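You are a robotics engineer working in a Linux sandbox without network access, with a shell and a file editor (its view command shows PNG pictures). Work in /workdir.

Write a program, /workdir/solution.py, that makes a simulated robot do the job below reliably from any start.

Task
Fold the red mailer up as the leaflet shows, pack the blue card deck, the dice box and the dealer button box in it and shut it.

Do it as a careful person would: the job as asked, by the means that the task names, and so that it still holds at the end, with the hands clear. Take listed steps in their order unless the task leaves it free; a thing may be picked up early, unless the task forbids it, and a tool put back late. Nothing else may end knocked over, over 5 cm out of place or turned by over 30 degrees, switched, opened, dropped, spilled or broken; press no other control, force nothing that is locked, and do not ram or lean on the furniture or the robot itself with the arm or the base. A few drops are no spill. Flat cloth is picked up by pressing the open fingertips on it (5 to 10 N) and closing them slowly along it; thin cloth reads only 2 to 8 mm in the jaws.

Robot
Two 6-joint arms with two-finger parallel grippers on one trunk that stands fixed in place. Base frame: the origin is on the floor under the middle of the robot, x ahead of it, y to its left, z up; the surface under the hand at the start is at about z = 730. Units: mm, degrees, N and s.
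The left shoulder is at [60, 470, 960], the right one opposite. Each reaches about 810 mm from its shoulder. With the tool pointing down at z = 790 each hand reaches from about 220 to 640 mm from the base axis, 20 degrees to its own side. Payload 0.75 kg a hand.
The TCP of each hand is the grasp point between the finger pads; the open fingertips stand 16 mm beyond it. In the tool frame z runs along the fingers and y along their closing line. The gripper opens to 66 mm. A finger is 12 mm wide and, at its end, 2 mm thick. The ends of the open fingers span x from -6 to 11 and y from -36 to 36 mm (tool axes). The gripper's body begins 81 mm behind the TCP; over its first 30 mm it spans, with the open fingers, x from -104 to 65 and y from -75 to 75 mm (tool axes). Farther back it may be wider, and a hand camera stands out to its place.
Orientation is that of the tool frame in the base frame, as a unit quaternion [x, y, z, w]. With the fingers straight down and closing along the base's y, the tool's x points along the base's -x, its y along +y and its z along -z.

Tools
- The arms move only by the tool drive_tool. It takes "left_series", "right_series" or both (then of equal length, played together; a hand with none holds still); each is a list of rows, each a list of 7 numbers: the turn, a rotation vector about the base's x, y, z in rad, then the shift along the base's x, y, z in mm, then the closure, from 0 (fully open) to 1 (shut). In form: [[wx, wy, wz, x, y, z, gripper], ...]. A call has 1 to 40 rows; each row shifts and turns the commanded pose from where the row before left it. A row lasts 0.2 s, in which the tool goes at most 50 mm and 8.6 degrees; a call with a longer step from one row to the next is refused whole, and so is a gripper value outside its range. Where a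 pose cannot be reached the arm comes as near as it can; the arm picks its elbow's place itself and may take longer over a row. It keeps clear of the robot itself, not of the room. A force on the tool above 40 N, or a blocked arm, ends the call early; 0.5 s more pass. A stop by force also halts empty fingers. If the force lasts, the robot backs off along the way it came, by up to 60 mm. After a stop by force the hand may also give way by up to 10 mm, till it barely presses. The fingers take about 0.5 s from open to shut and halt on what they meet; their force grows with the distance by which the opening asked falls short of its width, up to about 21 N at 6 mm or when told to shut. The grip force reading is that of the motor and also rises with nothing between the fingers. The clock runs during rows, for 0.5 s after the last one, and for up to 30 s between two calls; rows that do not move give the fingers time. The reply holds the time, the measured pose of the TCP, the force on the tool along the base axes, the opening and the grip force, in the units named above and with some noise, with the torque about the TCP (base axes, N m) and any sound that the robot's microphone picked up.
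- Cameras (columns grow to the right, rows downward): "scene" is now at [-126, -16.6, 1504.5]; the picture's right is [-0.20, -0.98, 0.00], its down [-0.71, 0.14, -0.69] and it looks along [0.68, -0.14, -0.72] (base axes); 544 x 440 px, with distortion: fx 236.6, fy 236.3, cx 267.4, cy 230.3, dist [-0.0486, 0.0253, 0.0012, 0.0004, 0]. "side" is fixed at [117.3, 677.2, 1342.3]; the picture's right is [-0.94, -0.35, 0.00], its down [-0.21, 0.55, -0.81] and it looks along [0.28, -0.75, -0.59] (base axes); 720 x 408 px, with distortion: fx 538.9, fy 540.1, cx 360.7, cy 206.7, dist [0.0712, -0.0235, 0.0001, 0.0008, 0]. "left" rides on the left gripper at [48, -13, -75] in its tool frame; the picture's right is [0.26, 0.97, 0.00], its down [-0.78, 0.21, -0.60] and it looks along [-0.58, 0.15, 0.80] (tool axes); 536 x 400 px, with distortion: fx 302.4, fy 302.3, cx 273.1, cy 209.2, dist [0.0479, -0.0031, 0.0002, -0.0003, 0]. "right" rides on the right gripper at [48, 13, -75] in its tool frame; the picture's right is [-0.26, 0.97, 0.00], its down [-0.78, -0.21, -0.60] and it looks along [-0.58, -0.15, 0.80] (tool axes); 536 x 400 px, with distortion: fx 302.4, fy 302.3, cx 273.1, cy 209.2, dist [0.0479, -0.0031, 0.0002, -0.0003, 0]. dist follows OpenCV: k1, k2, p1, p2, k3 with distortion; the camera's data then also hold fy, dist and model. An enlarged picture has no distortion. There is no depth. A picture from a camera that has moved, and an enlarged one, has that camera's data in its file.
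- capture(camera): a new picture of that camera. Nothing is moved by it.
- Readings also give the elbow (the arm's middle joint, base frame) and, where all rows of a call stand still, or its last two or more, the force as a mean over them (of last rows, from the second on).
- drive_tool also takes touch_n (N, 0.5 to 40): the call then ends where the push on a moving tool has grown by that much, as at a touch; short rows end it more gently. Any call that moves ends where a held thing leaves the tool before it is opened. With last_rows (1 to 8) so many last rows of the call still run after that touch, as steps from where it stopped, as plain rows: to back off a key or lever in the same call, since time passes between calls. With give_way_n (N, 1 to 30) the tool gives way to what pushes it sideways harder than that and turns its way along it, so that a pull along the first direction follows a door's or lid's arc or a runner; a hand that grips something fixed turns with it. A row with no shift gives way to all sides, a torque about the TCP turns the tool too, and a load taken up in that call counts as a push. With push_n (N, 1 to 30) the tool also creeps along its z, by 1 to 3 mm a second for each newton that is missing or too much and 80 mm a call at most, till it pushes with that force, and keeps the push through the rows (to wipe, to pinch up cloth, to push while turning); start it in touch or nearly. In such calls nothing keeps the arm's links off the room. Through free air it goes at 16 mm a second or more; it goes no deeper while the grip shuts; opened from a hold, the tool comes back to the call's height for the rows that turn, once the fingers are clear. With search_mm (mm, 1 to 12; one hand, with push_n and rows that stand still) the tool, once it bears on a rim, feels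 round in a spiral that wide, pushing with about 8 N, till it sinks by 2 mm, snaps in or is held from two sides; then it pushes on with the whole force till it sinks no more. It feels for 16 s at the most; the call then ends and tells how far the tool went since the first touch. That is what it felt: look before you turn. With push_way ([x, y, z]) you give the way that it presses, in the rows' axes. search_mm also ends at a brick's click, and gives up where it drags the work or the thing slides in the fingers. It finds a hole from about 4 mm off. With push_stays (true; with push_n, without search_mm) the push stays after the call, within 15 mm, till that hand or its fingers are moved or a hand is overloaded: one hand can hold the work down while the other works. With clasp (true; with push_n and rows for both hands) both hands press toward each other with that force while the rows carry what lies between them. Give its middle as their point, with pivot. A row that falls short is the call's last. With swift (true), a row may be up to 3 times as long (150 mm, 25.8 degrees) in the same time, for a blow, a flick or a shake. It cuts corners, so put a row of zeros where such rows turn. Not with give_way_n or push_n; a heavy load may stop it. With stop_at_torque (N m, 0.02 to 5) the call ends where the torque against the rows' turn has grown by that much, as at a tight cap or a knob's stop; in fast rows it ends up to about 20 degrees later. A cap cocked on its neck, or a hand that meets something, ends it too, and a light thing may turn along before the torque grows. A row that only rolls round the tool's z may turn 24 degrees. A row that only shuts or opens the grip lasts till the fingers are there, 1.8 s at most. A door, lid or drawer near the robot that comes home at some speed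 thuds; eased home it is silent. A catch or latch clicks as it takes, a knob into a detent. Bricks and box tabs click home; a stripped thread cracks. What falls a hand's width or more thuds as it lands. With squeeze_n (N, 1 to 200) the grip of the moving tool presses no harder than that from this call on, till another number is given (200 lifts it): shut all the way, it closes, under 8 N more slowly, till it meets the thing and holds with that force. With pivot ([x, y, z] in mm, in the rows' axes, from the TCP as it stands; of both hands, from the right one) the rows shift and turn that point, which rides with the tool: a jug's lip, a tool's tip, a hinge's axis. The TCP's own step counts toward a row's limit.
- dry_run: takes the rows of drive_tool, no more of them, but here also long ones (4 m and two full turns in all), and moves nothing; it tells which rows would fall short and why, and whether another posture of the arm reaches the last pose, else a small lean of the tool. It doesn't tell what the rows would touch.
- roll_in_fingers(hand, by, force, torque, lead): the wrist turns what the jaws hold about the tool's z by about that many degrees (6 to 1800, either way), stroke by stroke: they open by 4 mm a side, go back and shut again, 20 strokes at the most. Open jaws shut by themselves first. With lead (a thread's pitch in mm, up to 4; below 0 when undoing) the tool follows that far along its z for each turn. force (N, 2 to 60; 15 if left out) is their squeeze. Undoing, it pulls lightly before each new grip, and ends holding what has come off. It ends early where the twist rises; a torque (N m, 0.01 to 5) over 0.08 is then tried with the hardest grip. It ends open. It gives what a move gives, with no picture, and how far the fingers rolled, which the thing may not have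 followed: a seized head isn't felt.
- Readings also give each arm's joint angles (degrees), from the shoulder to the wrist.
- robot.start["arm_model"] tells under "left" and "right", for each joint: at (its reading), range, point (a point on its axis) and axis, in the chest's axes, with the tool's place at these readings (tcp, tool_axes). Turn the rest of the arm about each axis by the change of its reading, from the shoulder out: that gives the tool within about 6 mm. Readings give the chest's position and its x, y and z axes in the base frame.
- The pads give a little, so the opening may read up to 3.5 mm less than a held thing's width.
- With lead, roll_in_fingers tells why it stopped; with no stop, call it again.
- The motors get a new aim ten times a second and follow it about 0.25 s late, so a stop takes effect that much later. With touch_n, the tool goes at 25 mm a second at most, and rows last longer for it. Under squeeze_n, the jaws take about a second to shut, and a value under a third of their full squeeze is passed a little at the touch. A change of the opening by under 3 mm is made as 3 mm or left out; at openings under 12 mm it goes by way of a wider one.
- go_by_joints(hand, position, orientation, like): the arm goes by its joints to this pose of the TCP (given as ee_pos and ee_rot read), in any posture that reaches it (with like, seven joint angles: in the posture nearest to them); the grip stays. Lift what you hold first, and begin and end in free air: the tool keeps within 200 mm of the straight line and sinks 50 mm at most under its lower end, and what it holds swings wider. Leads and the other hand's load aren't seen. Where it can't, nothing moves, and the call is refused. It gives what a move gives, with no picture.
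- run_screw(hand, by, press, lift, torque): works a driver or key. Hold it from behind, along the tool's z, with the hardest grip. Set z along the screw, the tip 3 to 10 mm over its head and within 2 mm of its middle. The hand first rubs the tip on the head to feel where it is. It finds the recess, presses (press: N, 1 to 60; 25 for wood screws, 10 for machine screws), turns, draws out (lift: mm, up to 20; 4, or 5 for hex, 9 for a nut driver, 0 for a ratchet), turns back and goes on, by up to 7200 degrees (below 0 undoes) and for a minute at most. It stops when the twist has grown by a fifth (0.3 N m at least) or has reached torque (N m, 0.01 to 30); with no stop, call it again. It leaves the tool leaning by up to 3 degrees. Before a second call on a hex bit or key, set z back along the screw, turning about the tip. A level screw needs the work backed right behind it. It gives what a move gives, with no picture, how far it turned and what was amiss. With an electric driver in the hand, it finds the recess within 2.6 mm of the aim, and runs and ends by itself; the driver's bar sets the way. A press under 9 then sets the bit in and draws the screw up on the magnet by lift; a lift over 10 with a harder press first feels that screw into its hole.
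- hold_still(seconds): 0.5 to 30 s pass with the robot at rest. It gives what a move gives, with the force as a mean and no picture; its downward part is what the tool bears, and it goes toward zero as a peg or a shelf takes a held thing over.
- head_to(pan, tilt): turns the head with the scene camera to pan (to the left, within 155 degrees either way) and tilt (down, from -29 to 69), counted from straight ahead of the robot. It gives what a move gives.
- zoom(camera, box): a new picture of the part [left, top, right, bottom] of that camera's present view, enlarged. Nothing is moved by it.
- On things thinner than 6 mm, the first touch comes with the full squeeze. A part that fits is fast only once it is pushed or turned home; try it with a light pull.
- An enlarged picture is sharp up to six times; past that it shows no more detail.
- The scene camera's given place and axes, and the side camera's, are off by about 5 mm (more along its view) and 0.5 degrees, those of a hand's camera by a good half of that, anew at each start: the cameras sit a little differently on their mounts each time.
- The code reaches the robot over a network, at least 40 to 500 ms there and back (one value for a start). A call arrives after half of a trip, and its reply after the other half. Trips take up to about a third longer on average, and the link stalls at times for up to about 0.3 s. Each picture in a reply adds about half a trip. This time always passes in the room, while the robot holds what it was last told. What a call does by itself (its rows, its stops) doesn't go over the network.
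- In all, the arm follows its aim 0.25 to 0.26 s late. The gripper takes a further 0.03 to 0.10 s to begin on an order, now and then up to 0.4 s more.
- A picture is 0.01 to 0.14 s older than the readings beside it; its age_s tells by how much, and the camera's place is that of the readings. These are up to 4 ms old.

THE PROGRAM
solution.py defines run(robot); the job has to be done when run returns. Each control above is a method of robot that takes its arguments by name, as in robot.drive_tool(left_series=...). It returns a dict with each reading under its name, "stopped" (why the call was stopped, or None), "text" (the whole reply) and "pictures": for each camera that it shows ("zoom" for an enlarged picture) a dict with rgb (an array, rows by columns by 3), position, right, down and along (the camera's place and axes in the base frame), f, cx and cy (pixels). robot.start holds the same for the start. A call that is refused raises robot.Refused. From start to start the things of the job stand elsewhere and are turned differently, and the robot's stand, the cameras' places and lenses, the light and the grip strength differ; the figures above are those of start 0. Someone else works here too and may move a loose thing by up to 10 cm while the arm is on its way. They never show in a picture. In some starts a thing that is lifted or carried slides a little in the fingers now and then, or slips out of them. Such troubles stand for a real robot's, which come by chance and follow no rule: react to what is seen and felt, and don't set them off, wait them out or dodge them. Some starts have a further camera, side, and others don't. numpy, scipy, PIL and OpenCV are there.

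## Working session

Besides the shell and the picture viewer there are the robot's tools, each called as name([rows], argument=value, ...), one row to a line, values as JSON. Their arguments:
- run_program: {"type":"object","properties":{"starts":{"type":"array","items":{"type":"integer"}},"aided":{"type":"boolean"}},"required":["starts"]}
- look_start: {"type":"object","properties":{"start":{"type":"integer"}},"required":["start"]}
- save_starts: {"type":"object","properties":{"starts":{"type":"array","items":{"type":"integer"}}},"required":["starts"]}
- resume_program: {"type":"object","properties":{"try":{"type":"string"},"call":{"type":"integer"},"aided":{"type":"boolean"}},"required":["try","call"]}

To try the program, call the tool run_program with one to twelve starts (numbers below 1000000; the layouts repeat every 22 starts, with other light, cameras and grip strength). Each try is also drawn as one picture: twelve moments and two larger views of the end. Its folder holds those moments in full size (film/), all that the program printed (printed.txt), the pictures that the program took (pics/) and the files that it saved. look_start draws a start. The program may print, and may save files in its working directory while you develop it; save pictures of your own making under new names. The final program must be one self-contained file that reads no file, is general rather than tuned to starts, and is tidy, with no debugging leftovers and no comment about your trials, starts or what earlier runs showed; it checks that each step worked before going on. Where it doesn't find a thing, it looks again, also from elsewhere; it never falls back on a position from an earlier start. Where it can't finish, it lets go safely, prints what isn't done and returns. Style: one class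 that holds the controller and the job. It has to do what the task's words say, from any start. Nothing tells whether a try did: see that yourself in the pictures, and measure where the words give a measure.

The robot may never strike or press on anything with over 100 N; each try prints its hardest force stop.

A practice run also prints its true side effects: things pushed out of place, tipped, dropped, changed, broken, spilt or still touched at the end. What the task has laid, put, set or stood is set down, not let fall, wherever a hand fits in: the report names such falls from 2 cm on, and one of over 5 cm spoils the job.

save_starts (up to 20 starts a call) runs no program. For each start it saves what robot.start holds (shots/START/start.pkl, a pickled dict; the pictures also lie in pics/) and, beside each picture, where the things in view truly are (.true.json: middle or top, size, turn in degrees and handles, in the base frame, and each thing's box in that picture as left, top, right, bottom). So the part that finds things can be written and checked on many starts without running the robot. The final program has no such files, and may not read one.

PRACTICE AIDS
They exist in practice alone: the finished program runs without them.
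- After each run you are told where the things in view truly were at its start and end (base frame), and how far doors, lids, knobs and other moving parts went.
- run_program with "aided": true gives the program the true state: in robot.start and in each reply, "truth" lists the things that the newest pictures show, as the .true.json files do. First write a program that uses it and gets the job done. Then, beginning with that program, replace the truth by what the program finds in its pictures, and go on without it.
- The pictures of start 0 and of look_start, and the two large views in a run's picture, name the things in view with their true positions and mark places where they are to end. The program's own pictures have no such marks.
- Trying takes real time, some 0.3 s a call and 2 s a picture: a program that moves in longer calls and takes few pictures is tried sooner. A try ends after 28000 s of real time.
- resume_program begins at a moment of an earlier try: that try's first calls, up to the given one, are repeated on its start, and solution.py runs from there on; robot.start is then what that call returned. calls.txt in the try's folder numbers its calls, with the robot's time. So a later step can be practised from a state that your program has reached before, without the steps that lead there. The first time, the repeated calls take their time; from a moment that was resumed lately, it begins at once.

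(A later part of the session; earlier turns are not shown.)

```bash
cd /workdir && for f in e26 e34 e35 e37 e39; do echo "#### $f"; cat $f.py; done; echo '#### mk'; cat mk.py; echo '#### mock'; cat mock.py
```

```text
#### e26
def run(robot):
    s=Dev(robot); s.cal0(); s.truth_box((358,2)); MOCK=type(robot).__name__=='Mock'
    ang=angles_now(s,{'front':88,'back':61,'lid':-15,'tuck':8,'left front ear':85,'right front ear':88,'left back ear':82,'right back ear':84})
    h,H='right','left'; sg=-1; u=-13
    def T(v,w,tilt,g=0,finger=1,f=0,back=0):
        z=rot_x(-sg*np.radians(tilt))@lean(back,0); y=rot_x(-sg*np.radians(tilt))@[0,1,0]
        return s.at((u,sg*v,w),z,y,g,(0,sg*finger*33*(1-g),16),f)
    def on(o,k,r):
        t=np.interp(k,[0,35,70,120,180],[0,10,35,80,90])
        p=s.spot(h+' inner',{h+' outer':o,h+' top':t,h+' inner':k-t},(0,sg*(173+r),-2.5)); return sg*p[1],p[2]
    tip=lambda finger,g=0:(0,sg*finger*33*(1-g),16)
    def K(k,r,t,back):
        v,w=on(90,k,r); return T(v,w,t,max(0,1-(101-v)/np.cos(np.radians(t))/66),-1,back=back)
    if MOCK: s.move(left=[s.at((0,34,3),lean(24,-90),(-1,0,0))],right=[T(225,100,62,0,-1)]); s.st('pre')
    s.state(ignore=('right back ear','right front ear','right outer','right top','right inner'),**ang)
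    o=(lean(24,-90),(-1,0,0))
    s.move(left=[s.at((0,34,4),*o),s.at((0,45,40),*o),s.at((0,90,110),*o),s.at((20,230,130),lean(40,-90),(-1,0,0))],speed=15); s.st('left')
    def L(b,l,v,g,f=0): return s.on('lid',{'back':b,'lid':l},(182,v,0),(0,-1,0),(0,0,-1),g,f=f)
    b,l=ang['back'],ang['lid']
    s.goto(left=[L(b,l,175,0)],tol=4); s.move(left=[L(b,l,72,0)],speed=15); s.st('around','left')
    s.state(ignore=('right back ear','right front ear','lid','left wing','right outer','right top','right inner'),**dict(ang,back=90,lid=-10))
    s.move(left=[L(b,l,72,1)],rest=3); s.st('pinched','left')
    s.move(left=[L(x,y,72,1) for x,y in((75,l+2),(85,l+4),(92,l+7))],speed=8,rest=1); s.st('upright','left')
    s.move(left=[L(92,l+7,72,1,10)],rest=1); s.st('pressed','left'); s.truth_box(); s.state(ignore=('right back ear','right front ear','right outer','right top','right inner'),**dict(ang,back=90,lid=-10))
    s.move(**{h:[T(*on(o,k,r),t,0,-1,back=bk) for o,k,r,t,bk in((40,15,30,62,0),(55,20,27,62,0),(72,25,24,62,0),(90,30,22,60,0))]},speed=12); s.st('up2',h,tip(-1))
    def seg(*keys):
        path=[K(*a) for a in keys]; s.move(**{h:path},speed=4); s.st(f'knee{keys[-1][0]}',h,tip(-1,path[-1][2]))
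    seg((45,24,54,0),(60,27,47,1),(75,31,38,3))
    seg((90,35,28,7),(105,39,19,12),(120,43,11,16))
    seg((135,47,6,16),(150,51,2,16),(165,54,0,16))
    s.move(**{h:[T(94.5,16,0,1,-1,back=16)]},speed=4,rest=3); s.st('pinch',h)
    s.move(**{h:[T(94.5,15,0,1,-1,12,back=16)]},speed=4,rest=3); s.st('press',h)
    s.move(**{h:[T(94.5,16,0,1,-1,0,back=16),T(84.5,16,0,.7,-1,0,back=16)]},rest=3); s.st('opened',h)
    s.shot('scene',uvw=(0,sg*60,40),size=170)
    s.save()
#### e34
def run(robot):
    s=Dev(robot); s.cal0(); s.truth_box((360,5)); MOCK=type(robot).__name__=='Mock'
    ang={'front':88,'back':91,'lid':-9,'tuck':8,'left front ear':85,'right front ear':90,'left back ear':82,'right back ear':90,'right outer':90,'right top':85,'right inner':95}
    R=Wall(s,'right'); L=Wall(s,'left')
    def Lid(v,g,f=0): return s.on('lid',{'back':91,'lid':-8},(182,v,0),(0,-1,0),(0,0,-1),g,f=f)
    if MOCK: s.move(left=[Lid(72,1)],right=[R.T(83,24,0,.65,-1,0,16)]); s.st('pre')
    s.state(ignore=('right back ear','right front ear','right outer','right top','right inner'),**ang)
    R.seat(); P=lambda v,w,g,f=0:R.T(v,w,0,g,-1,f,16)
    R.go(P(80,88,.55),P(80,22,.55),speed=12); R.go(P(95,22,1),rest=3); R.go(P(95,21,1,14),tag='holding')
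    s.move(left=[Lid(72,1),Lid(72,.3)],rest=2); s.move(left=[Lid(190,.3),s.at((0,260,130),lean(10,-90),(0,1,0),0)]); s.st('let go'); s.state(ignore=[f'{a} {b}' for a in SIDE for b in('back ear','front ear','outer','top','inner')],**ang); s.truth_box()
    L.raise_(); L.knee(); L.shut(); L.seat()
    s.shot('scene',uvw=(0,0,40),size=190)
    s.save()
#### e35
def item(s,name):
    if type(s.robot).__name__=='Mock': return {'blue card deck':((553,286),-30),'dice box':((582,-193),9),'dealer button box':((532,-305),-12)}[name]
    t=[t for t in s.now['truth'] if t['name']==name][0]; per=90 if 'dealer' in name else 180
    a=t['yaw']+90*('deck' in name); print(name,t['centre'],t['yaw'],t['tilt'])
    return t['centre'][:2],(a+per/2)%per-per/2
def pack(s,h,name,width,v,w0):
    c,a=item(s,name); R=rot_z(np.radians(a))@frame(lean(18,0),(0,1,0))
    A=lambda w,g:(np.array([*c,TABLE+w])-R[:,2]*16,R,g,0)
    s.goto(**{h:[A(130,0),A(32,0)]},tol=1.5); s.move(**{h:[A(4,0)]},speed=8); p,Q=s.pose(h); print('down',p-A(4,0)[0])
    s.move(**{h:[A(4,1)]},rest=3); print('grip',s.now[h+'_gripper_width'],s.now[h+'_grasp_force']); item(s,name)
    B=lambda u,v,w,g=1,f=0:s.at((u,v,w),lean(18,0),(0,1,0),g,f=f)
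    s.move(**{h:[A(20,1),B(10,SIDE[h]*270,100),B(-12,SIDE[h]*200,105)]},speed=20); s.goto(**{h:[B(-4,v,95)]},tol=2); s.st('above',h); item(s,name)
    s.goto(**{h:[B(0,v,w0+25)]},tol=1.5,speed=10); s.st('low',h); item(s,name)
    s.move(**{h:[B(0,v,w0+4),B(0,v,w0+3,1,3)]},speed=5,rest=1); s.st('set',h); item(s,name); g=1-min(66,width+10)/66
    s.move(**{h:[B(0,v,w0+4,g)]},rest=2); s.move(**{h:[B(-2,v,w0+35,g)]},speed=8); s.move(**{h:[B(-6,v,100,g),B(-6,SIDE[h]*270,130,g)]},speed=20); s.st('out',h); item(s,name)
def run(robot):
    s=Dev(robot); s.cal0(); s.truth_box((363,2)); MOCK=type(robot).__name__=='Mock'
    ang={'front':89,'back':89,'lid':-13,'tuck':5,'left front ear':90,'right front ear':90,'left back ear':90,'right back ear':90,'right outer':90,'right top':90,'right inner':90,'left outer':90,'left top':90,'left inner':90}
    R=Wall(s,'right'); L=Wall(s,'left'); P=lambda W,v,w,g,f=0:W.T(v,w,0,g,-1,f,16)
    if MOCK: s.move(left=[P(L,92.5,88,1)],right=[P(R,95,21,1)]); s.st('pre')
    s.move(right=[P(R,95,22,1),P(R,80,22,.55)],rest=2); s.move(right=[P(R,80,95,.55),P(R,270,130,.55)],left=[P(L,270,130,1)],speed=15); s.truth_box(); s.state(**ang); s.st('free')
    s.shot('scene',size=330)
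    pack(s,'left','blue card deck',58,28,3); s.truth_box()
    s.shot('scene',size=330)
    pack(s,'right','dice box',36,-38,3); s.truth_box()
    s.shot('scene',size=330)
    pack(s,'right','dealer button box',54,28,21); s.truth_box()
    s.shot('scene',size=200)
    s.save()
#### e37
BOX={'front':89,'back':89,'lid':-13,'tuck':5,'left front ear':90,'right front ear':90,'left back ear':90,'right back ear':90,'right outer':90,'right top':90,'right inner':90,'left outer':90,'left top':90,'left inner':90}
def run(robot):
    s=Dev(robot); s.cal0(); s.truth_box((367,8)); MOCK=type(robot).__name__=='Mock'; l=Lid(s,-13); ang=dict(BOX)
    if MOCK: s.move(left=[s.at((-6,270,130),lean(18,0),(0,1,0))],right=[s.at((-6,-270,130),lean(18,0),(0,1,0))]); s.st('pre')
    s.state(ignore=('front',),**ang)
    def wing(h):
        sg=SIDE[h]; l.L=angles_now(s,{'lid':-10})['lid']; L0=l.L
        s.goto(**{h:[l.side(h,200,-22,0,finger=1,S=50),l.side(h,130,-20,0,finger=1,S=46)]},tol=4)
        for Ws in((0,20,40,60),(80,100,120),(140,155)):
            path=[]
            for W in Ws:
                l.L=np.interp(W,[0,20,60,100,150],[L0,L0+7,L0+5,L0,L0-6]); a=np.radians(W); r=np.interp(W,[0,90,155],[43,38,30])
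                path.append(l.side(h,87+r*np.cos(a)+2.5*np.sin(a),r*np.sin(a)-2.5*np.cos(a),0,finger=1,S=np.interp(W,[0,100],[46,55])))
            s.move(**{h:path},speed=8); s.st(f'wing{Ws[-1]}',h)
        l.L=L0; s.move(**{h:[l.side(h,63,2,1,S=55)]},rest=4); s.st('pinch',h)
        s.move(**{h:[l.side(h,63,2,0,S=55)]},rest=3); s.move(**{h:[l.side(h,200,2,0,S=55)]},speed=12); s.st('off')
    off=front_hold(s,'left'); s.truth_box(); h='right'; sg=-1
    K=lambda L,T,v,g:s.on('tuck',l.ang(lid=L,tuck=T),(241.5+40,sg*v,0),(0,-sg,0),(0,0,sg),g)
    s.goto(right=[K(-13,5,190,.2),K(-13,5,110,.2)],tol=4); s.move(right=[K(-13,5,61,.2)],speed=15); s.state(ignore=('front','tuck'),**ang); s.move(right=[K(-13,5,61,1)],rest=3); s.st('tuck',h)
    for Ts in((20,40,60),(80,100),(118,)):
        s.move(right=[K(-10,T,61,1) for T in Ts],speed=8,rest=1); s.st(f'tuck{Ts[-1]}',h)
    s.move(right=[K(-10,T,61,1) for T in(100,80,62)],speed=10); s.move(right=[K(-10,62,61,.5)],rest=2); s.move(right=[K(-10,62,200,.5)],speed=15); s.st('tuck off'); s.truth_box()
    ang.update(tuck=60,lid=-10); s.state(ignore=('front','right wing','lid'),**ang)
    wing('right'); ang['right wing']=93; s.state(ignore=('front',),**ang); off(); s.truth_box()
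    s.move(right=[s.at((-70,-240,130),lean(40,90),(1,0,0),.55)]); off=front_hold(s,'right'); s.truth_box(); s.move(left=[l.side('left',230,20,0)]); s.state(ignore=('front','left wing','lid'),**ang)
    wing('left'); ang['left wing']=93; s.state(ignore=('front',),**ang); off(); s.st('done')
    s.shot('scene',uvw=(0,0,80),size=220)
    s.save()
#### e39
BOX={'front':89,'back':89,'lid':-13,'tuck':61,'left wing':93,'right wing':93,'left front ear':90,'right front ear':90,'left back ear':90,'right back ear':90,'right outer':90,'right top':90,'right inner':90,'left outer':90,'left top':90,'left inner':90}
def run(robot):
    s=Dev(robot); s.cal0(); s.truth_box((369,7)); MOCK=type(robot).__name__=='Mock'; l=Lid(s,-13); ang=dict(BOX)
    o=(lean(22,90),(1,0,0)); H=lambda w,g,f=0,u=-58.8,v=0:s.at((u,v,w),*o,g=g,f=f)
    if MOCK: s.move(left=[l.s.on('lid',l.ang(),(182,63,2),(0,-1,0),(0,0,-1),0)],right=[H(41,1)]); s.st('pre')
    s.state(ignore=('front','lid','left wing','tuck'),**ang)
    def A(L,g=1,f=0,v=58,n=2,finger=0):
        l.L=L; return l.side('left',v,n,g,f,S=72,finger=finger)
    def rep(tag):
        a=angles_now(s,{}); s.st(tag,['left','right']); print('   ',a.get('lid'),a.get('tuck'),a.get('left wing'),a.get('right wing'))
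    s.move(left=[l.s.on('lid',l.ang(),(182,220,2),(0,-1,0),(0,0,-1),0)],speed=15); s.move(left=[A(-13,0,v=240),A(-13,0,v=130)],spin=8); s.move(left=[A(-13,0)],speed=8); s.move(left=[A(-13)],rest=4); s.move(left=[A(-10,1,6)]); rep('pinched')
    s.move(right=[H(42,1),H(42,.55)],rest=2); s.move(right=[H(100,.55),s.at((-125,-30,130),lean(35,0),(0,1,0))],speed=20); s.truth_box()
    s.move(left=[A(L,1,5) for L in(0,13,26,39,50)],speed=7,spin=4); rep('lid50'); s.truth_box()
    def B(L,T,r=38,off=0,f=0):
        R=fold(l.ang(lid=L,tuck=T))['tuck'][0]
        return s.at(s.spot('tuck',l.ang(lid=L,tuck=T),(241.5+r,22,-2.5-off)),lean(38,0),(0,1,0),1,f=R[:,2]*f)
    s.goto(right=[B(50,61,off=18)],tol=2.5)
    for Ts in((65,80,95),(107,118)):
        s.move(right=[B(50,T,f=T/22) for T in Ts],speed=6,rest=1); rep(f'tuck{Ts[-1]}')
    for L,T in((56,118),(62,117),(67,112)):
        s.move(left=[A(L,1,5)],right=[B(L,T,f=5)],speed=4,rest=1); rep(f'lid{L}')
    s.shot('scene',uvw=(0,0,80),size=200)
    s.move(right=[B(67,112,r=30,off=25)],speed=8); rep('B off')
    def P(L,off=0,f=0): return s.at(s.spot('lid',l.ang(lid=L),(127+98,0,-2.5-off)),lean(8,60),(0,1,0),1,f=f)
    s.move(right=[B(67,112,r=-30,off=30),P(67,25)],speed=15); s.move(right=[P(67,0,2)],speed=5); rep('on top')
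    s.move(left=[A(67),A(67,.75,n=3,finger=0)],rest=2); s.move(left=[A(67,.75,v=170,n=0)],speed=10); rep('A off')
    for L,f in((74,4),(81,5),(87,5),(90,8),(90,15)):
        s.move(right=[P(L,0,f)],speed=4,rest=1); rep(f'press{L}')
    s.move(right=[P(90,0),P(90,10),P(90,60)],speed=8); rep('end'); s.now=robot.hold_still(seconds=5); s.move(right=[s.at((-50,-250,150),lean(8,60),(0,1,0))]); s.shot('scene',uvw=(0,0,60),size=200); rep('end')
    s.save()
#### mk
import sys,pickle,subprocess
state=None
if len(sys.argv)>2:
    run,call=sys.argv[2],int(sys.argv[3]); t=float([l for l in open(f'runs/{run}/calls.txt') if l.split()[0]==str(call)][0].split()[1]); st={}
    for l in pickle.load(open(f'runs/{run}/log.pkl','rb')):
        if l[0]=='move' and l[3]['clock']<=t+.11: st.update(l[2])
    state=pickle.dumps(st)
open('solution.py','w').write(open('core.py').read()+f'\nSTATE={state!r}\n'+open('dev.py').read()+open(sys.argv[1]+'.py').read())
subprocess.run('python mock.py | cut -c1-170',shell=True)
#### mock
"""Offline run of solution.py with an ideal robot: reports joint margins and clearances."""
import sys,pickle,importlib.util,itertools,numpy as np,cv2
from scipy.spatial import cKDTree
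spec=importlib.util.spec_from_file_location('sol','solution.py'); S=importlib.util.module_from_spec(spec); spec.loader.exec_module(S)
def loft(secs,step=5):
    out=[]
    for a,b in zip(secs[:-1],secs[1:]):
        a,b=np.array(a,float),np.array(b,float)
        for t in np.linspace(0,1,int(abs(b[0]-a[0])/step)+2):
            z,x0,x1,y0,y1=a+(b-a)*t; xs=np.linspace(x0,x1,int((x1-x0)/step)+2); ys=np.linspace(y0,y1,int((y1-y0)/step)+2)
            out+=[(x,y,z) for x in xs for y in ys if t in(0,1) or x in(x0,x1) or y in(y0,y1)]
    return np.array(out)
FING=loft([(16,-5,7,0,2),(-42,-27,27,0,24),(-78,-22,22,0,24)],4)
PARTS={'rail':loft([(-78,-26,26,-75,75),(-97,-26,26,-75,75)],6),'d405':loft([(-88,-104,-62,-21,21),(-125,-100,-55,-21,21)],6),'wrist':loft([(-97,-55,22,-25,25),(-150,-30,22,-25,25),(-225,-25,25,-30,30)],8)}
CAM=loft([(-72,44,65,4,26),(-95,44,65,4,26)],6); PARTS['cam']=CAM
def cloud(g,h):
    o=33*(1-g); return dict(PARTS,cam=CAM*[1,-S.SIDE[h],1],fP=FING+[0,o,0],fM=FING*[1,-1,1]-[0,o,0])
MAPS={}
for n,(_,_,_,o) in S.PANELS.items():
    m=np.ones((700,700),'u1'); cv2.fillPoly(m,[np.round(np.array(o)[:,::-1]+350).astype('i4')],0); MAPS[n]=cv2.distanceTransform(m,cv2.DIST_L2,5)
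LIM=np.array([[-175,175],[-104,70],[2,178],[-175,175],[-105,126],[-175,175]])
class Mock:
    mock=True
    class Refused(Exception): pass
    def __init__(s,start=0):
        s.start=pickle.load(open(f'shots/{start}/start.pkl','rb')); s.q={h:np.radians(np.delete(s.start[h+'_joint angles'],2)) for h in S.SIDE}
        s.job=None; s.acc={}; s.angles=None; s.t=0; s.g={h:0 for h in S.SIDE}; s.aims={h:[] for h in S.SIDE}
        rows=S.Core.rows
        def spy(job,h,steps):
            s.job=job; s.aims[h]=steps; return rows(job,h,steps)
        S.Core.rows=spy; s.cur={h:S.forward(h,s.q[h]) for h in S.SIDE}
    def set(s,job,angles,ignore): s.angles=angles; s.ignore=ignore
    def note(s,k,v,lim):
        if v<lim: s.acc[k]=min(s.acc.get(k,1e9),v)
    def drive_tool(s,left_series=None,right_series=None,**k):
        ser={h:r for h,r in(('left',left_series),('right',right_series)) if r}; n=len(list(ser.values())[0]); s.t+=n*.2+1
        for i in range(n):
            for h in ser:
                p,R,g,f=s.aims[h][i]; s.cur[h]=p,R; s.g[h]=g
                q=S.inverse(h,p,R,s.q[h]); d=np.degrees(q); s.note(h[0]+':jump',-np.abs(np.degrees(q-s.q[h])).max(),-25); s.q[h]=q
                s.note(h[0]+':q5',abs(d[4]),22); s.note(h[0]+':bend',d[2]-11.3,30)
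                for j in range(6): s.note(f'{h[0]}:lim{j+1}',min(d[j]-LIM[j,0],LIM[j,1]-d[j]),8)
            W={h:{k:P@s.cur[h][1].T+s.cur[h][0] for k,P in cloud(s.g[h],h).items()} for h in S.SIDE}
            if np.linalg.norm(s.cur['left'][0]-s.cur['right'][0])<330:
                s.note('hands',cKDTree(np.vstack(list(W['left'].values()))[::2]).query(np.vstack(list(W['right'].values()))[::3],distance_upper_bound=50)[0].min(),40)
            for h in ser:
                for k,P in W[h].items():
                    s.note(f'{h[0]}:{k}-plate',np.hypot(np.maximum(P[:,0]-180,0),np.maximum(P[:,2]-835,0)).min(),12)
                    if k in PARTS: s.note(f'{h[0]}:{k}-table',P[:,2].min()-730,25)
                    else: s.note(f'{h[0]}:finger-table',P[P[:,2].argmin(),2]-730,-4)
                    if s.angles is not None and P[:,2].min()<1000:
                        L=(P-s.job.c)@s.job.M
                        for name,(R,p) in S.fold(s.angles).items():
                            if name in s.ignore or name=='floor' or (k not in PARTS and abs(R[2,2]-1)<1e-6 and p[2]<2): continue
                            X=(L-p)@R; ij=np.clip(np.round(X[:,:2]+350).astype(int),0,699)
                            s.note(f'{h[0]}:{k}-{name}',np.hypot(MAPS[name][ij[:,0],ij[:,1]],X[:,2]).min()-1.5,7)
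        return s.reply()
    def reply(s):
        r=dict(s.start,text='',stopped=None,clock=s.t)
        for h in S.SIDE:
            q=s.job.wish[h] if s.job else s.q[h]; r[h+'_joint angles']=list(np.insert(np.degrees(q),2,0)); r[h+'_gripper_width']=66*(1-s.g[h])
        return r
    def head_to(s,**k): return s.reply()
    def hold_still(s,**k): return s.reply()
    def report(s,tag):
        print(f'{tag:10s}',' '.join(h[0]+str(np.degrees(s.q[h]).round().astype(int).tolist()).replace(' ','') for h in S.SIDE),' '.join(f'{k}={v:.0f}' for k,v in s.acc.items())); s.acc={}
if __name__=='__main__': S.run(Mock(int(sys.argv[1]) if len(sys.argv)>1 else 0))
```

```bash
cd /workdir && cat vis0.py ba.py; python - <<'E'
import pickle
s=pickle.load(open('shots/0/start.pkl','rb'))
print(s.keys())
for k,v in s['pictures'].items(): print(k,{a:(b.shape if a=='rgb' else b) for a,b in v.items()})
print(s['text'][:1500])
E
cat shots/0/pics/*scene*.true.json | head -c 2500; ls shots/0 shots/0/pics runs
```

```text
import numpy as np,cv2
from scipy.spatial.transform import Rotation as Rot
from scipy.ndimage import map_coordinates
from scipy.optimize import least_squares
def proj(p,P,pos=None,M=None):
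    if M is None: M=np.array([p['right'],p['down'],p['along']]); pos=p['position']
    d=(P-pos)@M.T; z=np.maximum(d[...,2],1); x=d[...,0]/z; y=d[...,1]/z
    if 'dist' in p:
        k1,k2,p1,p2,k3=p['dist']; r=np.minimum(x*x+y*y,2.5); f=1+k1*r+k2*r*r
        x,y=x*f+2*p1*x*y+p2*(r+2*x*x),y*f+p1*(r+2*y*y)+2*p2*x*y
    return np.stack([p['cx']+p['f']*x,p['cy']+p.get('fy',p['f'])*y],-1)
SEG=[[(300.5,0),(300.5,62),(298,72),(290.5,79.3),(280.5,82),(244,82)],[(232,89),(211,144),(176,144),(160,134),(145,121),(136,108)],[(123,105),(123,125),(110,148),(68,148)],[(59,152),(59,165)],[(55.5,168),(53,238),(42,238)],[(20,238),(-20,238)],[(-42,238),(-53,238),(-55.5,168)],[(-59,165),(-59,152)],[(-68,148),(-110,148),(-123,125),(-123,98)],[(-126,94),(-126,12)]]
def outline(step=4):
    P=[];N=[]
    for s in SEG:
        for a,b in zip(s[:-1],s[1:]):
            a=np.array(a,float);b=np.array(b,float);L=np.linalg.norm(b-a);n=max(1,int(L/step));t=(b-a)/L
            for f in (np.arange(n)+.5)/n:
                for sg in(1,-1): P.append((a+f*(b-a))*[1,sg]); N.append(np.array([t[1],-t[0]])*[1,sg])
    return np.array(P),np.array(N)
def redness(rgb):
    f=rgb.astype('f4'); return (f[...,0]-(f[...,1]+f[...,2])/2)/(f.sum(2)/3+25)
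def fitcam(p,c,a,verbose=False):
    P,N=outline(); Rm=np.array([[np.cos(a),-np.sin(a),0],[np.sin(a),np.cos(a),0],[0,0,1]])
    W=np.c_[P,np.zeros(len(P))]@Rm.T+[c[0],c[1],733]; Nw=np.c_[N,np.zeros(len(N))]@Rm.T
    W[((p['position']-W)*Nw).sum(1)>0,2]=730
    red=redness(p['rgb']); gray=p['rgb'].astype('f4').mean(2); H,Wd=red.shape
    M0=np.array([p['right'],p['down'],p['along']]); x=np.zeros(6)
    cam=lambda x:(p['position']+x[:3],M0@Rot.from_rotvec(x[3:]/300).as_matrix().T)
    for rad in(22,14,8,4,3,3):
        uv=proj(p,W,*cam(x)); t=proj(p,W+np.cross([0,0,1],Nw),*cam(x))-uv; n=np.c_[t[:,1],-t[:,0]]; n/=np.linalg.norm(n,axis=1)[:,None]+1e-9
        n*=np.sign(((proj(p,W+Nw,*cam(x))-uv)*n).sum(1))[:,None]
        s=np.arange(-rad-3,rad+3.01,.5); S=uv[:,None]+s[None,:,None]*n[:,None]
        pr=map_coordinates(red,[S[...,1],S[...,0]],order=1,cval=np.nan); g=map_coordinates(gray,[S[...,1],S[...,0]],order=1)
        d=(pr[:,:-6]-pr[:,6:]); d=np.nan_to_num(d); d[g[:,6:]<.75*g[:,:-6]]=0
        k=d.argmax(1); i=np.arange(len(k)); ok=(d[i,k]>.3)&(k>0)&(k<d.shape[1]-1)
        kk=np.clip(k,1,d.shape[1]-2); a0,b0,c0=d[i,kk-1],d[i,kk],d[i,kk+1]
        off=s[kk+3]+.5*np.clip(.5*(a0-c0)/(a0-2*b0+c0-1e-9),-1,1)
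        T=uv+off[:,None]*n
        if ok.sum()<30: return None
        r=least_squares(lambda x:np.r_[((proj(p,W[ok],*cam(x))-T[ok])*n[ok]).sum(1),x*.03],x,loss='cauchy',f_scale=rad/5); x=r.x
    e=r.fun[:-6]
    return cam(x),(np.abs(e)<1).sum(),np.median(np.abs(e)),x,np.sqrt(np.diag(np.linalg.inv(r.jac.T@r.jac)))
import pickle,numpy as np,sys,cv2,time
sys.path.insert(0,'.')
import vis0
from vis0 import proj,redness,fitcam
from core import *
np.set_printoptions(precision=2,suppress=True,linewidth=200)
SEG=vis0.SEG
SEG[2]=[(123,105),(123,125),(110,150),(68,150)]
P0,N0=vis0.outline(4)
def match(p,pos,M,W,Nw,rad=3):
    red=redness(p['rgb']); gray=p['rgb'].astype('f4').mean(2)
    uv=proj(p,W,pos,M); t=proj(p,W+np.cross([0,0,1],Nw),pos,M)-uv; n=np.c_[t[:,1],-t[:,0]]; n/=np.linalg.norm(n,axis=1)[:,None]+1e-9
    n*=np.sign(((proj(p,W+Nw,pos,M)-uv)*n).sum(1))[:,None]
    s=np.arange(-rad-3,rad+3.01,.5); S=uv[:,None]+s[None,:,None]*n[:,None]
    pr=map_coordinates(red,[S[...,1],S[...,0]],order=1,cval=np.nan); g=map_coordinates(gray,[S[...,1],S[...,0]],order=1)
    d=np.nan_to_num(pr[:,:-6]-pr[:,6:]); d[g[:,6:]<.75*g[:,:-6]]=0
    k=d.argmax(1); i=np.arange(len(k)); ok=(d[i,k]>.3)&(k>0)&(k<d.shape[1]-1)
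    kk=np.clip(k,1,d.shape[1]-2); a0,b0,c0=d[i,kk-1],d[i,kk],d[i,kk+1]
    off=s[kk+3]+.5*np.clip(.5*(a0-c0)/(a0-2*b0+c0-1e-9),-1,1)
    return ok,uv+off[:,None]*n,n
RES=[]
for run,c,a in(('004_start0',(312.2,-45.6),7.3),('004_start5',(291,-51),-.9)):
  log=pickle.load(open(f'runs/{run}/log.pkl','rb')); a=np.radians(a); Rm=rot_z(a)
  for h in SIDE:
    D=[]
    for l in log:
        if l[0]=='cap' and l[1]==h:
            f=fitcam(l[2],c,a)
            if f is None or f[1]<60 or f[2]>.6: continue
            p=l[2]; Nw=np.c_[N0,0*N0[:,0]]@Rm.T; W=np.c_[P0,0*P0[:,0]]@Rm.T+[*c,733]; W[((p['position']-W)*Nw).sum(1)>0,2]=730
            ok,T,n=match(p,*f[0],W,Nw); q=np.radians(np.delete(l[4][h+'_joint angles'],2))
            tp=np.array(l[4][h+'_ee_pos']); tR=Rot.from_quat(l[4][h+'_ee_rot']).as_matrix()
            D.append((p,W[ok],Nw[ok],T[ok],n[ok],q,weight_torque(h,q),tR.T@(p['position']-tp),np.array([p['right'],p['down'],p['along']])@tR,np.nonzero(ok)[0]))
    def res(x,sep=False):
        out=[]
        for p,W,Nw,T,n,q,g,cp,cM,_ in D:
            tp,tR=forward(h,q+np.radians(x[:6]-x[6:12]*g)); tp=tp+x[18:21]
            W=(W-[*c,0])*[1+x[21]/100,1+x[21]/100,1]+[*c,0]+Nw*x[22]
            out.append(((proj(p,W,tp+tR@(cp+x[12:15]),cM@turn(np.radians(x[15:18]))@tR.T)-T)*n).sum(1))
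        if sep: return out
        return np.r_[np.concatenate(out)*.3,x[:6]/2,x[6:12]/[1,.5,.5,1,1,1],x[12:15]/2,x[15:18]/.3,x[18:21]/.7]
    x=np.zeros(23); r=least_squares(res,x,loss='soft_l1',f_scale=.5,max_nfev=30); x=r.x
    print(run,h,len(D),'off',x[:6],'flex',x[6:12],'\n   cam',x[12:18],'base',x[18:21],'scale,grow',x[21:],'\n   rms',np.array([np.median(np.abs(o)) for o in res(x,True)]).round(1))
dict_keys(['stopped', 'text', 'clock', 'left_ee_pos', 'left_ee_rot', 'left_wrist_force', 'left_wrist_torque', 'left_gripper_width', 'left_grasp_force', 'left_joint angles', 'left_elbow', 'right_ee_pos', 'right_ee_rot', 'right_wrist_force', 'right_wrist_torque', 'right_gripper_width', 'right_grasp_force', 'right_joint angles', 'right_elbow', 'chest position', 'chest axes', 'head pan, tilt', 'pictures', 'arm_model'])
scene {'position': array([-126. ,  -16.6, 1504.5]), 'right': array([-0.2002, -0.9798,  0.    ]), 'down': array([-0.7094,  0.1449, -0.6897]), 'along': array([ 0.6758, -0.1381, -0.7241]), 'f': 236.6, 'cx': 267.4, 'cy': 230.3, 'fy': 236.3, 'dist': array([-0.0486,  0.0253,  0.0012,  0.0004,  0.    ]), 'model': 'radial', 'age_s': 0.041, 'rgb': (440, 544, 3)}
right {'position': array([ 382.9, -266.6, 1070.1]), 'right': array([ 0.2516,  0.9677, -0.0137]), 'down': array([ 0.7871, -0.1963,  0.5846]), 'along': array([ 0.5631, -0.1578, -0.8111]), 'f': 302.4, 'cx': 273.1, 'cy': 209.2, 'fy': 302.3, 'dist': array([ 0.0479, -0.0031,  0.0002, -0.0003,  0.    ]), 'model': 'radial', 'age_s': 0.025, 'rgb': (400, 536, 3)}
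left {'position': array([ 296.6,   67.4, 1047.2]), 'right': array([-0.2542,  0.9669,  0.02  ]), 'down': array([0.7842, 0.194 , 0.5894]), 'along': array([ 0.5661,  0.1656, -0.8076]), 'f': 302.4, 'cx': 273.1, 'cy': 209.2, 'fy': 302.3, 'dist': array([ 0.0479, -0.0031,  0.0002, -0.0003,  0.    ]), 'model': 'radial', 'age_s': 0.047, 'rgb': (400, 536, 3)}
side {'position': array([ 117.3,  677.2, 1342.3]), 'right': array([-0.9353, -0.3539,  0.    ]), 'down': array([-0.2099,  0.5546, -0.8052]), 'along': array([ 0.285 , -0.7531, -0.593 ]), 'f': 538.9, 'cx': 360.7, 'cy': 206.7, 'fy': 540.1, 'dist': array([ 0.0712, -0.0235,  0.0001,  0.0008,  0.    ]), 'model': 'radial', 'age_s': 0.108, 'rgb': (408, 720, 3)}
clock: 0.0
left_ee_pos: [343.5, 80.8, 971.7]
left_ee_rot: [0.002, 1.0, 0.009, -0.007]
left_wrist_force: [0.8, 0.1, 0.5]
left_wrist_torque: [0.01, 0.0, -0.02]
left_gripper_width: 66.0
left_grasp_force: 0.0
left_joint angles: [53.9, 26.6, 0.0, 69.2, 0.1, 85.5, 53.7]
left_elbow: [170.0, 318.2, 1202.0]
right_ee_pos: [430.0, -280.2, 994.2]
right_ee_rot: [-0.002, 1.0, -0.004, -0.009]
right_wrist_force: [0.9, -0.1, -0.1]
right_wrist_torque: [-0.01, 0.04, 0.02]
right_gripper_width: 66.0
right_grasp_force: 0.1
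right_joint angles: [27.1, 12.5, 0.0, 86.3, 0.0, 82.3, 26.9]
right_elbow: [169.7, -413.9, 1240.0]
chest position: [0.1, -0.1, 960.1]
chest axes: [[1.0, 0.0004, 0.0], [-0.0004, 1.0, 0.0], [0.0, 0.0, 1.0]]
head pan, tilt: [-11.6, 46.4]
{"time_s": 0.0, "things": [{"name": "red mailer", "centre": [312.0, -46.0, 731.0], "size": [196.0, 118.0, 3.0], "yaw": -83.0, "tilt": 0, "foot_top_z": [730.0, 733.0], "box": [222, 271, 283, 314]}, {"name": "blue card deck", "centre": [551.0, 270.0, 739.0], "size": [58.0, 89.0, 18.0], "yaw": -101.0, "tilt": 0, "foot_top_z": [730.0, 748.0], "box": [157, 243, 177, 263]}, {"name": "red mailer inside", "top": [316.0, -45.0, 733.0], "size": [152.0, 91.0], "yaw": -83.0}, {"name": "dice box", "centre": [527.0, -207.0, 739.0], "size": [88.0, 36.0, 18.0], "yaw": 27.0, "tilt": 0, "foot_top_z": [730.0, 748.0], "box": [272, 230, 291, 248]}, {"name": "dealer button box", "centre": [532.0, -305.0, 738.0], "size": [54.0, 54.0, 17.0], "yaw": 78.0, "tilt": 0, "foot_top_z": [730.0, 747.0], "box": [296, 229, 309, 241]}, {"name": "red mailer left back ear", "centre": [388.0, 86.0, 731.0], "handles": [[381.0, 106.0, 731.0]], "moves": "turns", "axis": [0.99, 0.13, 0.0], "pivot": [393.0, 60.0, 731.0], "now": 0.0, "shut_open": [90.0, 0.0], "box": [206, 270, 222, 288]}, {"name": "red mailer left outer wall", "centre": [295.0, 86.0, 731.0], "moves": "turns", "axis": [0.99, 0.13, 0.0], "pivot": [300.0, 52.0, 731.0], "now": -0.0, "shut_open": [90.0, 0.0], "box": [203, 284, 229, 321]}, {"name": "red mailer left wall top", "centre": [291.0, 123.0, 731.0], "moves": "turns", "axis": [0.99, 0.13, 0.0], "pivot": [291.0, 119.0, 731.0], "now": 0.0, "shut_open": [90.0, 0.0], "box": [202, 291, 209, 320]}, {"name": "red mailer left inner wall", "centre": [286.0, 159.0, 731.0], "handles":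 [[283.0, 185.0, 731.0]], "moves": "turns", "axis": [0.99, 0.13, 0.0], "pivot": [290.0, 126.0, 731.0], "now": 0.0, "shut_open": [90.0, 0.0], "box": [183, 291, 207, 326]}, {"name": "red mailer back wall", "centre": [404.0, -34.0, 731.0], "moves": "turns", "axis": [0.13, -0.99, 0.0], "pivot": [371.0, -38.0, 731.0], "now": -0.0, "shut_open": [90.0, 0.0], "box": [219, 257, 271, 284]}, {"name": "red mailer left front ear", "centre": [206.0, 63.0, 731.0], "handles": [[207.0, 84.0, 731.0]], "moves": "turns", "axis": [0.99, 0.13, 0.0], "pivot": [207.0, 37.0, 731.0], "now": -0.0, "shut_open": [90.0, 0.0], "box": [214, 314, 231, 322]}, {"name": "red mailer left lid wing", "centre": [481.0, 89.0, 731.0], "handles": [[489.0, 116.0, 731.0]], "moves": "turns", "axis": [0.99, 0.13, 0.0], "pivot": [482.0, 64.0, 731.0], "now": 0.0, "shut_open": [90.0, 0.0], "box": [203, 249, 221, 270]}, {"name": "red mailer right inner wall", "ceruns:
002_start0
003_start0
004_start0
004_start5
005_start0
006_start0
007_start0
008_start0
009_start0
010_start0
011_start0
012_start0
013_start0
014_start0
015_start0
016_start0
017_start0
018_start0
019_start0
020_start0
021_start0
022_start0
022_start3
023_start0
024_start0
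025_start0
026_start0
027_start0
028_start0
029_start0
030_start0
031_start0
032_start0
033_start0
034_start0
035_start0
036_start0
037_start0
038_start0
039_start0
040_start0
041_start0
042_start0
043_start0
044_start0
045_start0
046_start0
047_start0
048_start0

shots/0:
pics
start.pkl

shots/0/pics:
000_left.json
000_left.png
000_left.true.json
000_right.json
000_right.png
000_right.true.json
000_scene.json
000_scene.png
000_scene.true.json
000_side.json
000_side.png
000_side.true.json
```

```bash
cd /workdir && cat mont.py; python mont.py 4 400 $(for i in 0 1 2 3 4 5 6 7 8 9 10 11; do echo shots/$i/pics/000_scene.png; done); cat runs/048_start0/calls.txt | tail -5; ls runs/048_start0 runs/048_start0/pics | head -30
```

```text
import sys,glob
from PIL import Image, ImageDraw
def mont(fs,cols=3,out='/tmp/a.png',w=None):
    ims=[Image.open(f).convert('RGB') for f in fs]
    W=w or max(i.size[0] for i in ims)
    if w: ims=[i.resize((w,int(i.size[1]*w/i.size[0])),Image.LANCZOS) for i in ims]
    H=max(i.size[1] for i in ims)
    M=Image.new('RGB',(W*cols,H*((len(ims)+cols-1)//cols)))
    for k,(i,f) in enumerate(zip(ims,fs)):
        ImageDraw.Draw(i).text((3,3),f.split('/')[-1],fill=(255,255,0))
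        M.paste(i,((k%cols)*W,(k//cols)*H))
    M.save(out)
if __name__=='__main__':
    mont(sys.argv[3:],int(sys.argv[1]),w=int(sys.argv[2]) or None)
376 900.4 s drive_tool
377 903.6 s drive_tool
378 909.5 s hold_still
379 912.6 s drive_tool
380 913.0 s zoom
runs/048_start0:
calls.txt
film
film.png
log.pkl
pics
printed.txt
solution.py

runs/048_start0/pics:
442_scene.json
442_scene.png
443_zoom.json
443_zoom.png
457_zoom.json
457_zoom.png
```

View /tmp/a.png

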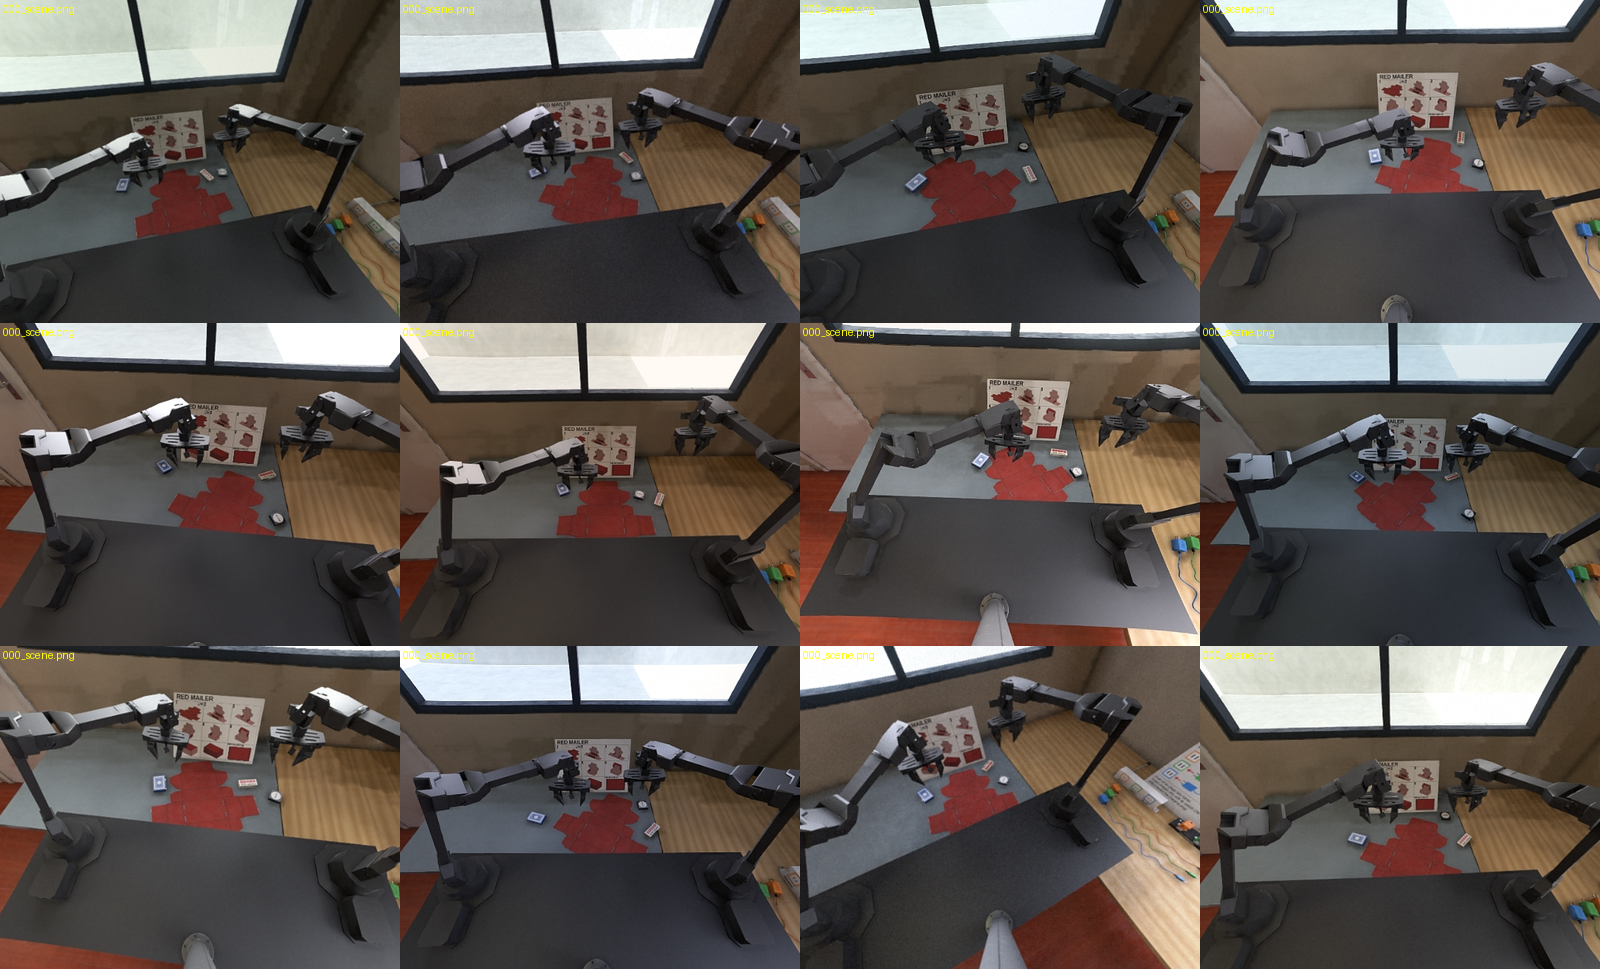

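```bash
cd /workdir && ls runs/0{20,23,26,27,30,34,43,44,46,48}_start0/pics/*zoom.png; python mont.py 4 400 $(ls runs/0{20,23,26,27,30,43,44,46,48}_start0/pics/*zoom.png | head -20)
```

```text
runs/020_start0/pics/038_zoom.png
runs/020_start0/pics/062_zoom.png
runs/023_start0/pics/074_zoom.png
runs/026_start0/pics/119_zoom.png
runs/026_start0/pics/123_zoom.png
runs/027_start0/pics/138_zoom.png
runs/027_start0/pics/177_zoom.png
runs/030_start0/pics/207_zoom.png
runs/030_start0/pics/213_zoom.png
runs/034_start0/pics/211_zoom.png
runs/043_start0/pics/329_zoom.png
runs/044_start0/pics/330_zoom.png
runs/044_start0/pics/334_zoom.png
runs/044_start0/pics/350_zoom.png
runs/044_start0/pics/367_zoom.png
runs/044_start0/pics/382_zoom.png
runs/046_start0/pics/385_zoom.png
runs/046_start0/pics/430_zoom.png
runs/048_start0/pics/443_zoom.png
runs/048_start0/pics/457_zoom.png
```

View /tmp/a.png

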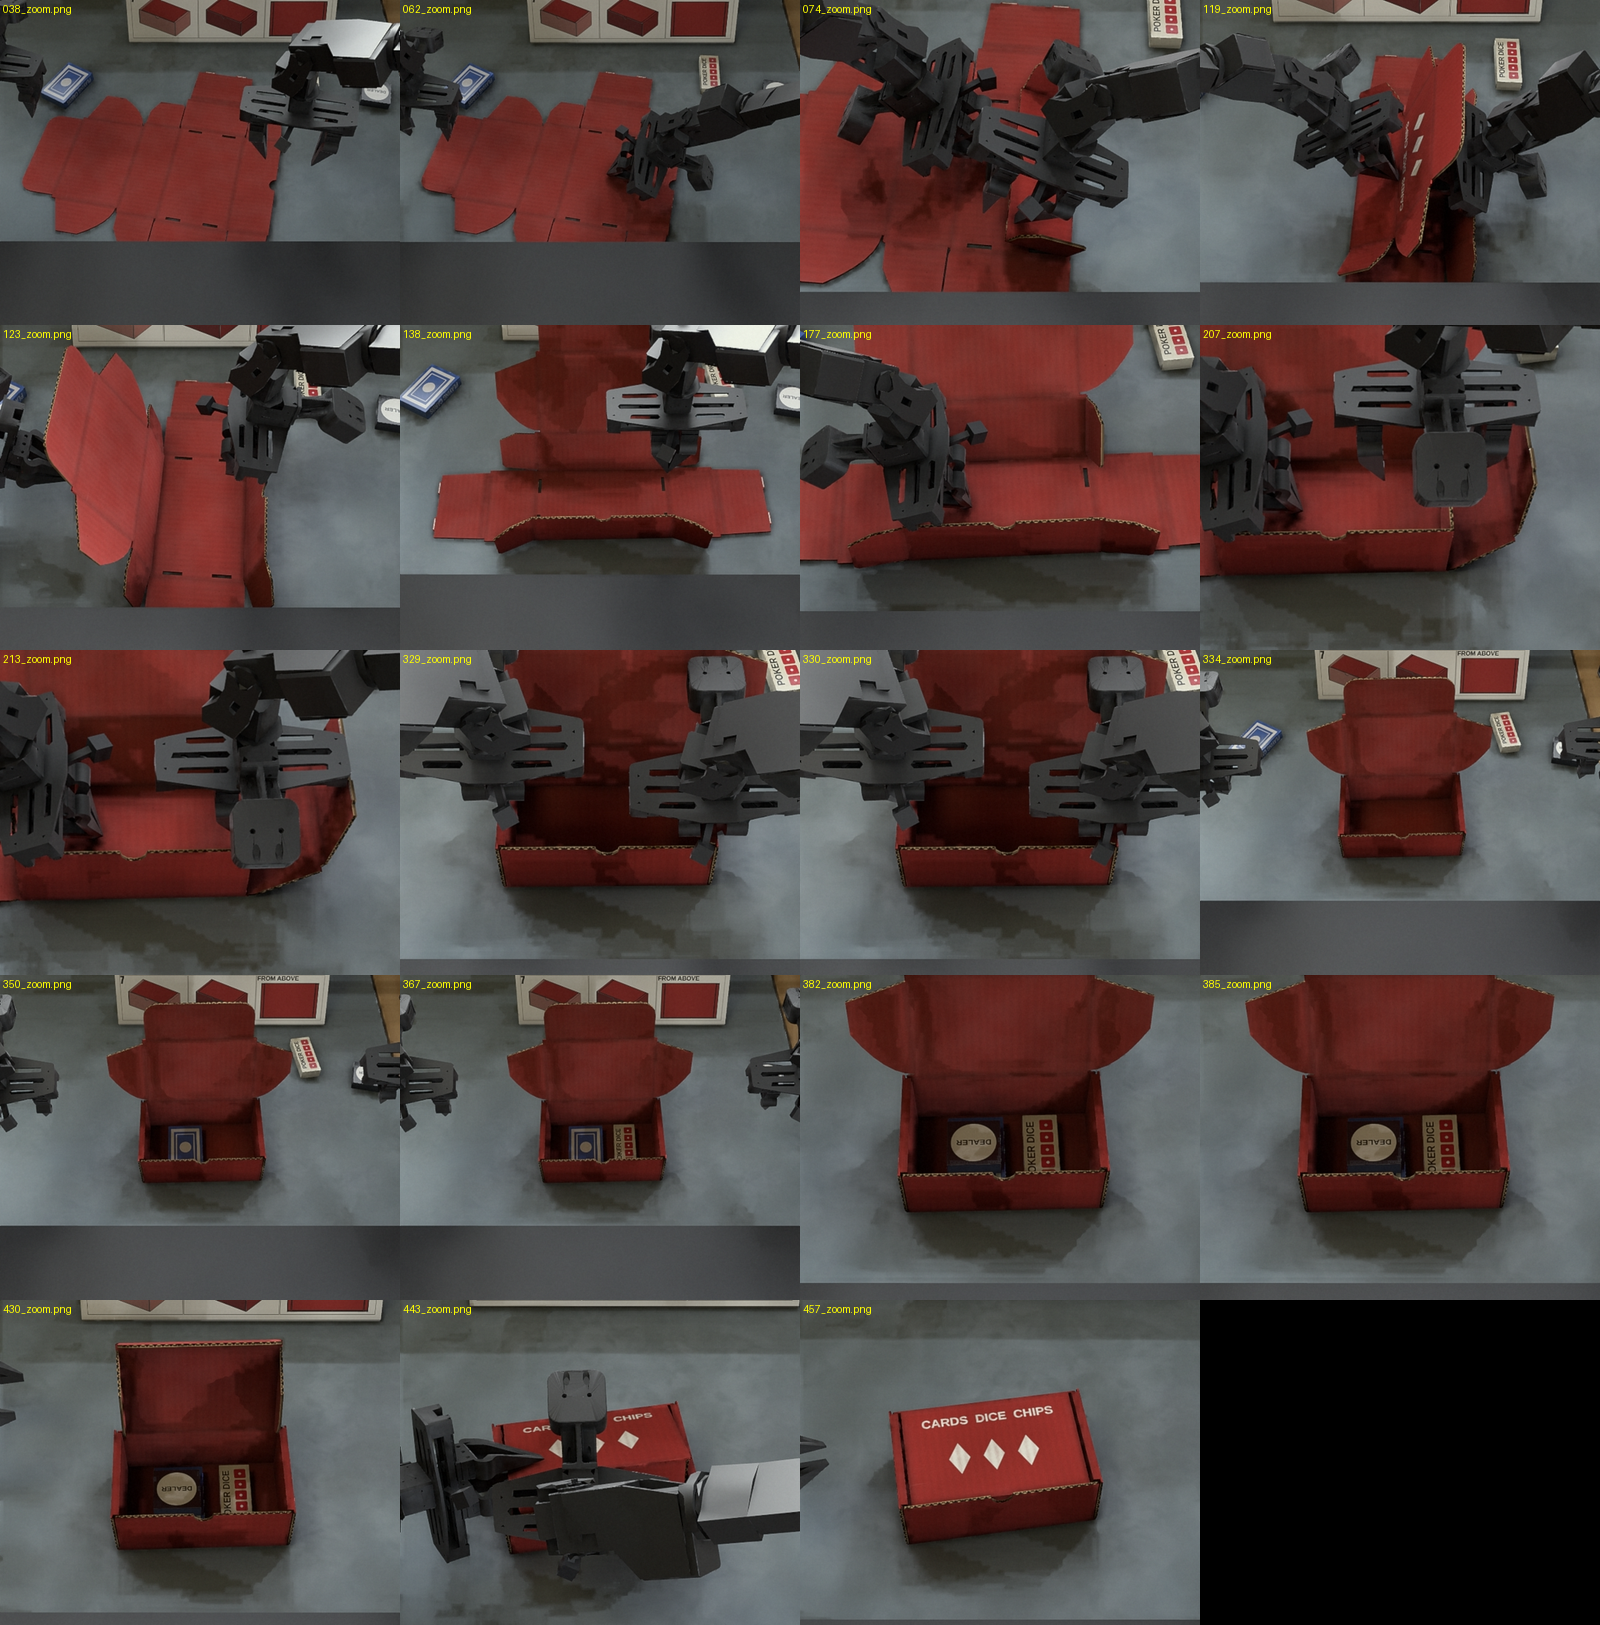

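```bash
cd /workdir && python - <<'E'
import cv2,numpy as np
out=[]
for f in ['runs/027_start0/pics/138_zoom.png','runs/044_start0/pics/334_zoom.png','runs/026_start0/pics/123_zoom.png']:
    im=cv2.imread(f); print(im.shape); f32=im.astype('f4'); rho=(f32[...,2]-f32[...,1])/(f32[...,2]+f32[...,1]+8)
    g=cv2.cvtColor(np.clip((rho+.1)*340,0,255).astype('u1'),cv2.COLOR_GRAY2BGR)
    out.append(np.hstack([im,g]))
cv2.imwrite('/tmp/a.png',cv2.resize(np.vstack(out),None,fx=1.4,fy=1.4,interpolation=cv2.INTER_CUBIC))
E
```

```text
(442, 544, 3)
(442, 544, 3)
(442, 544, 3)
```

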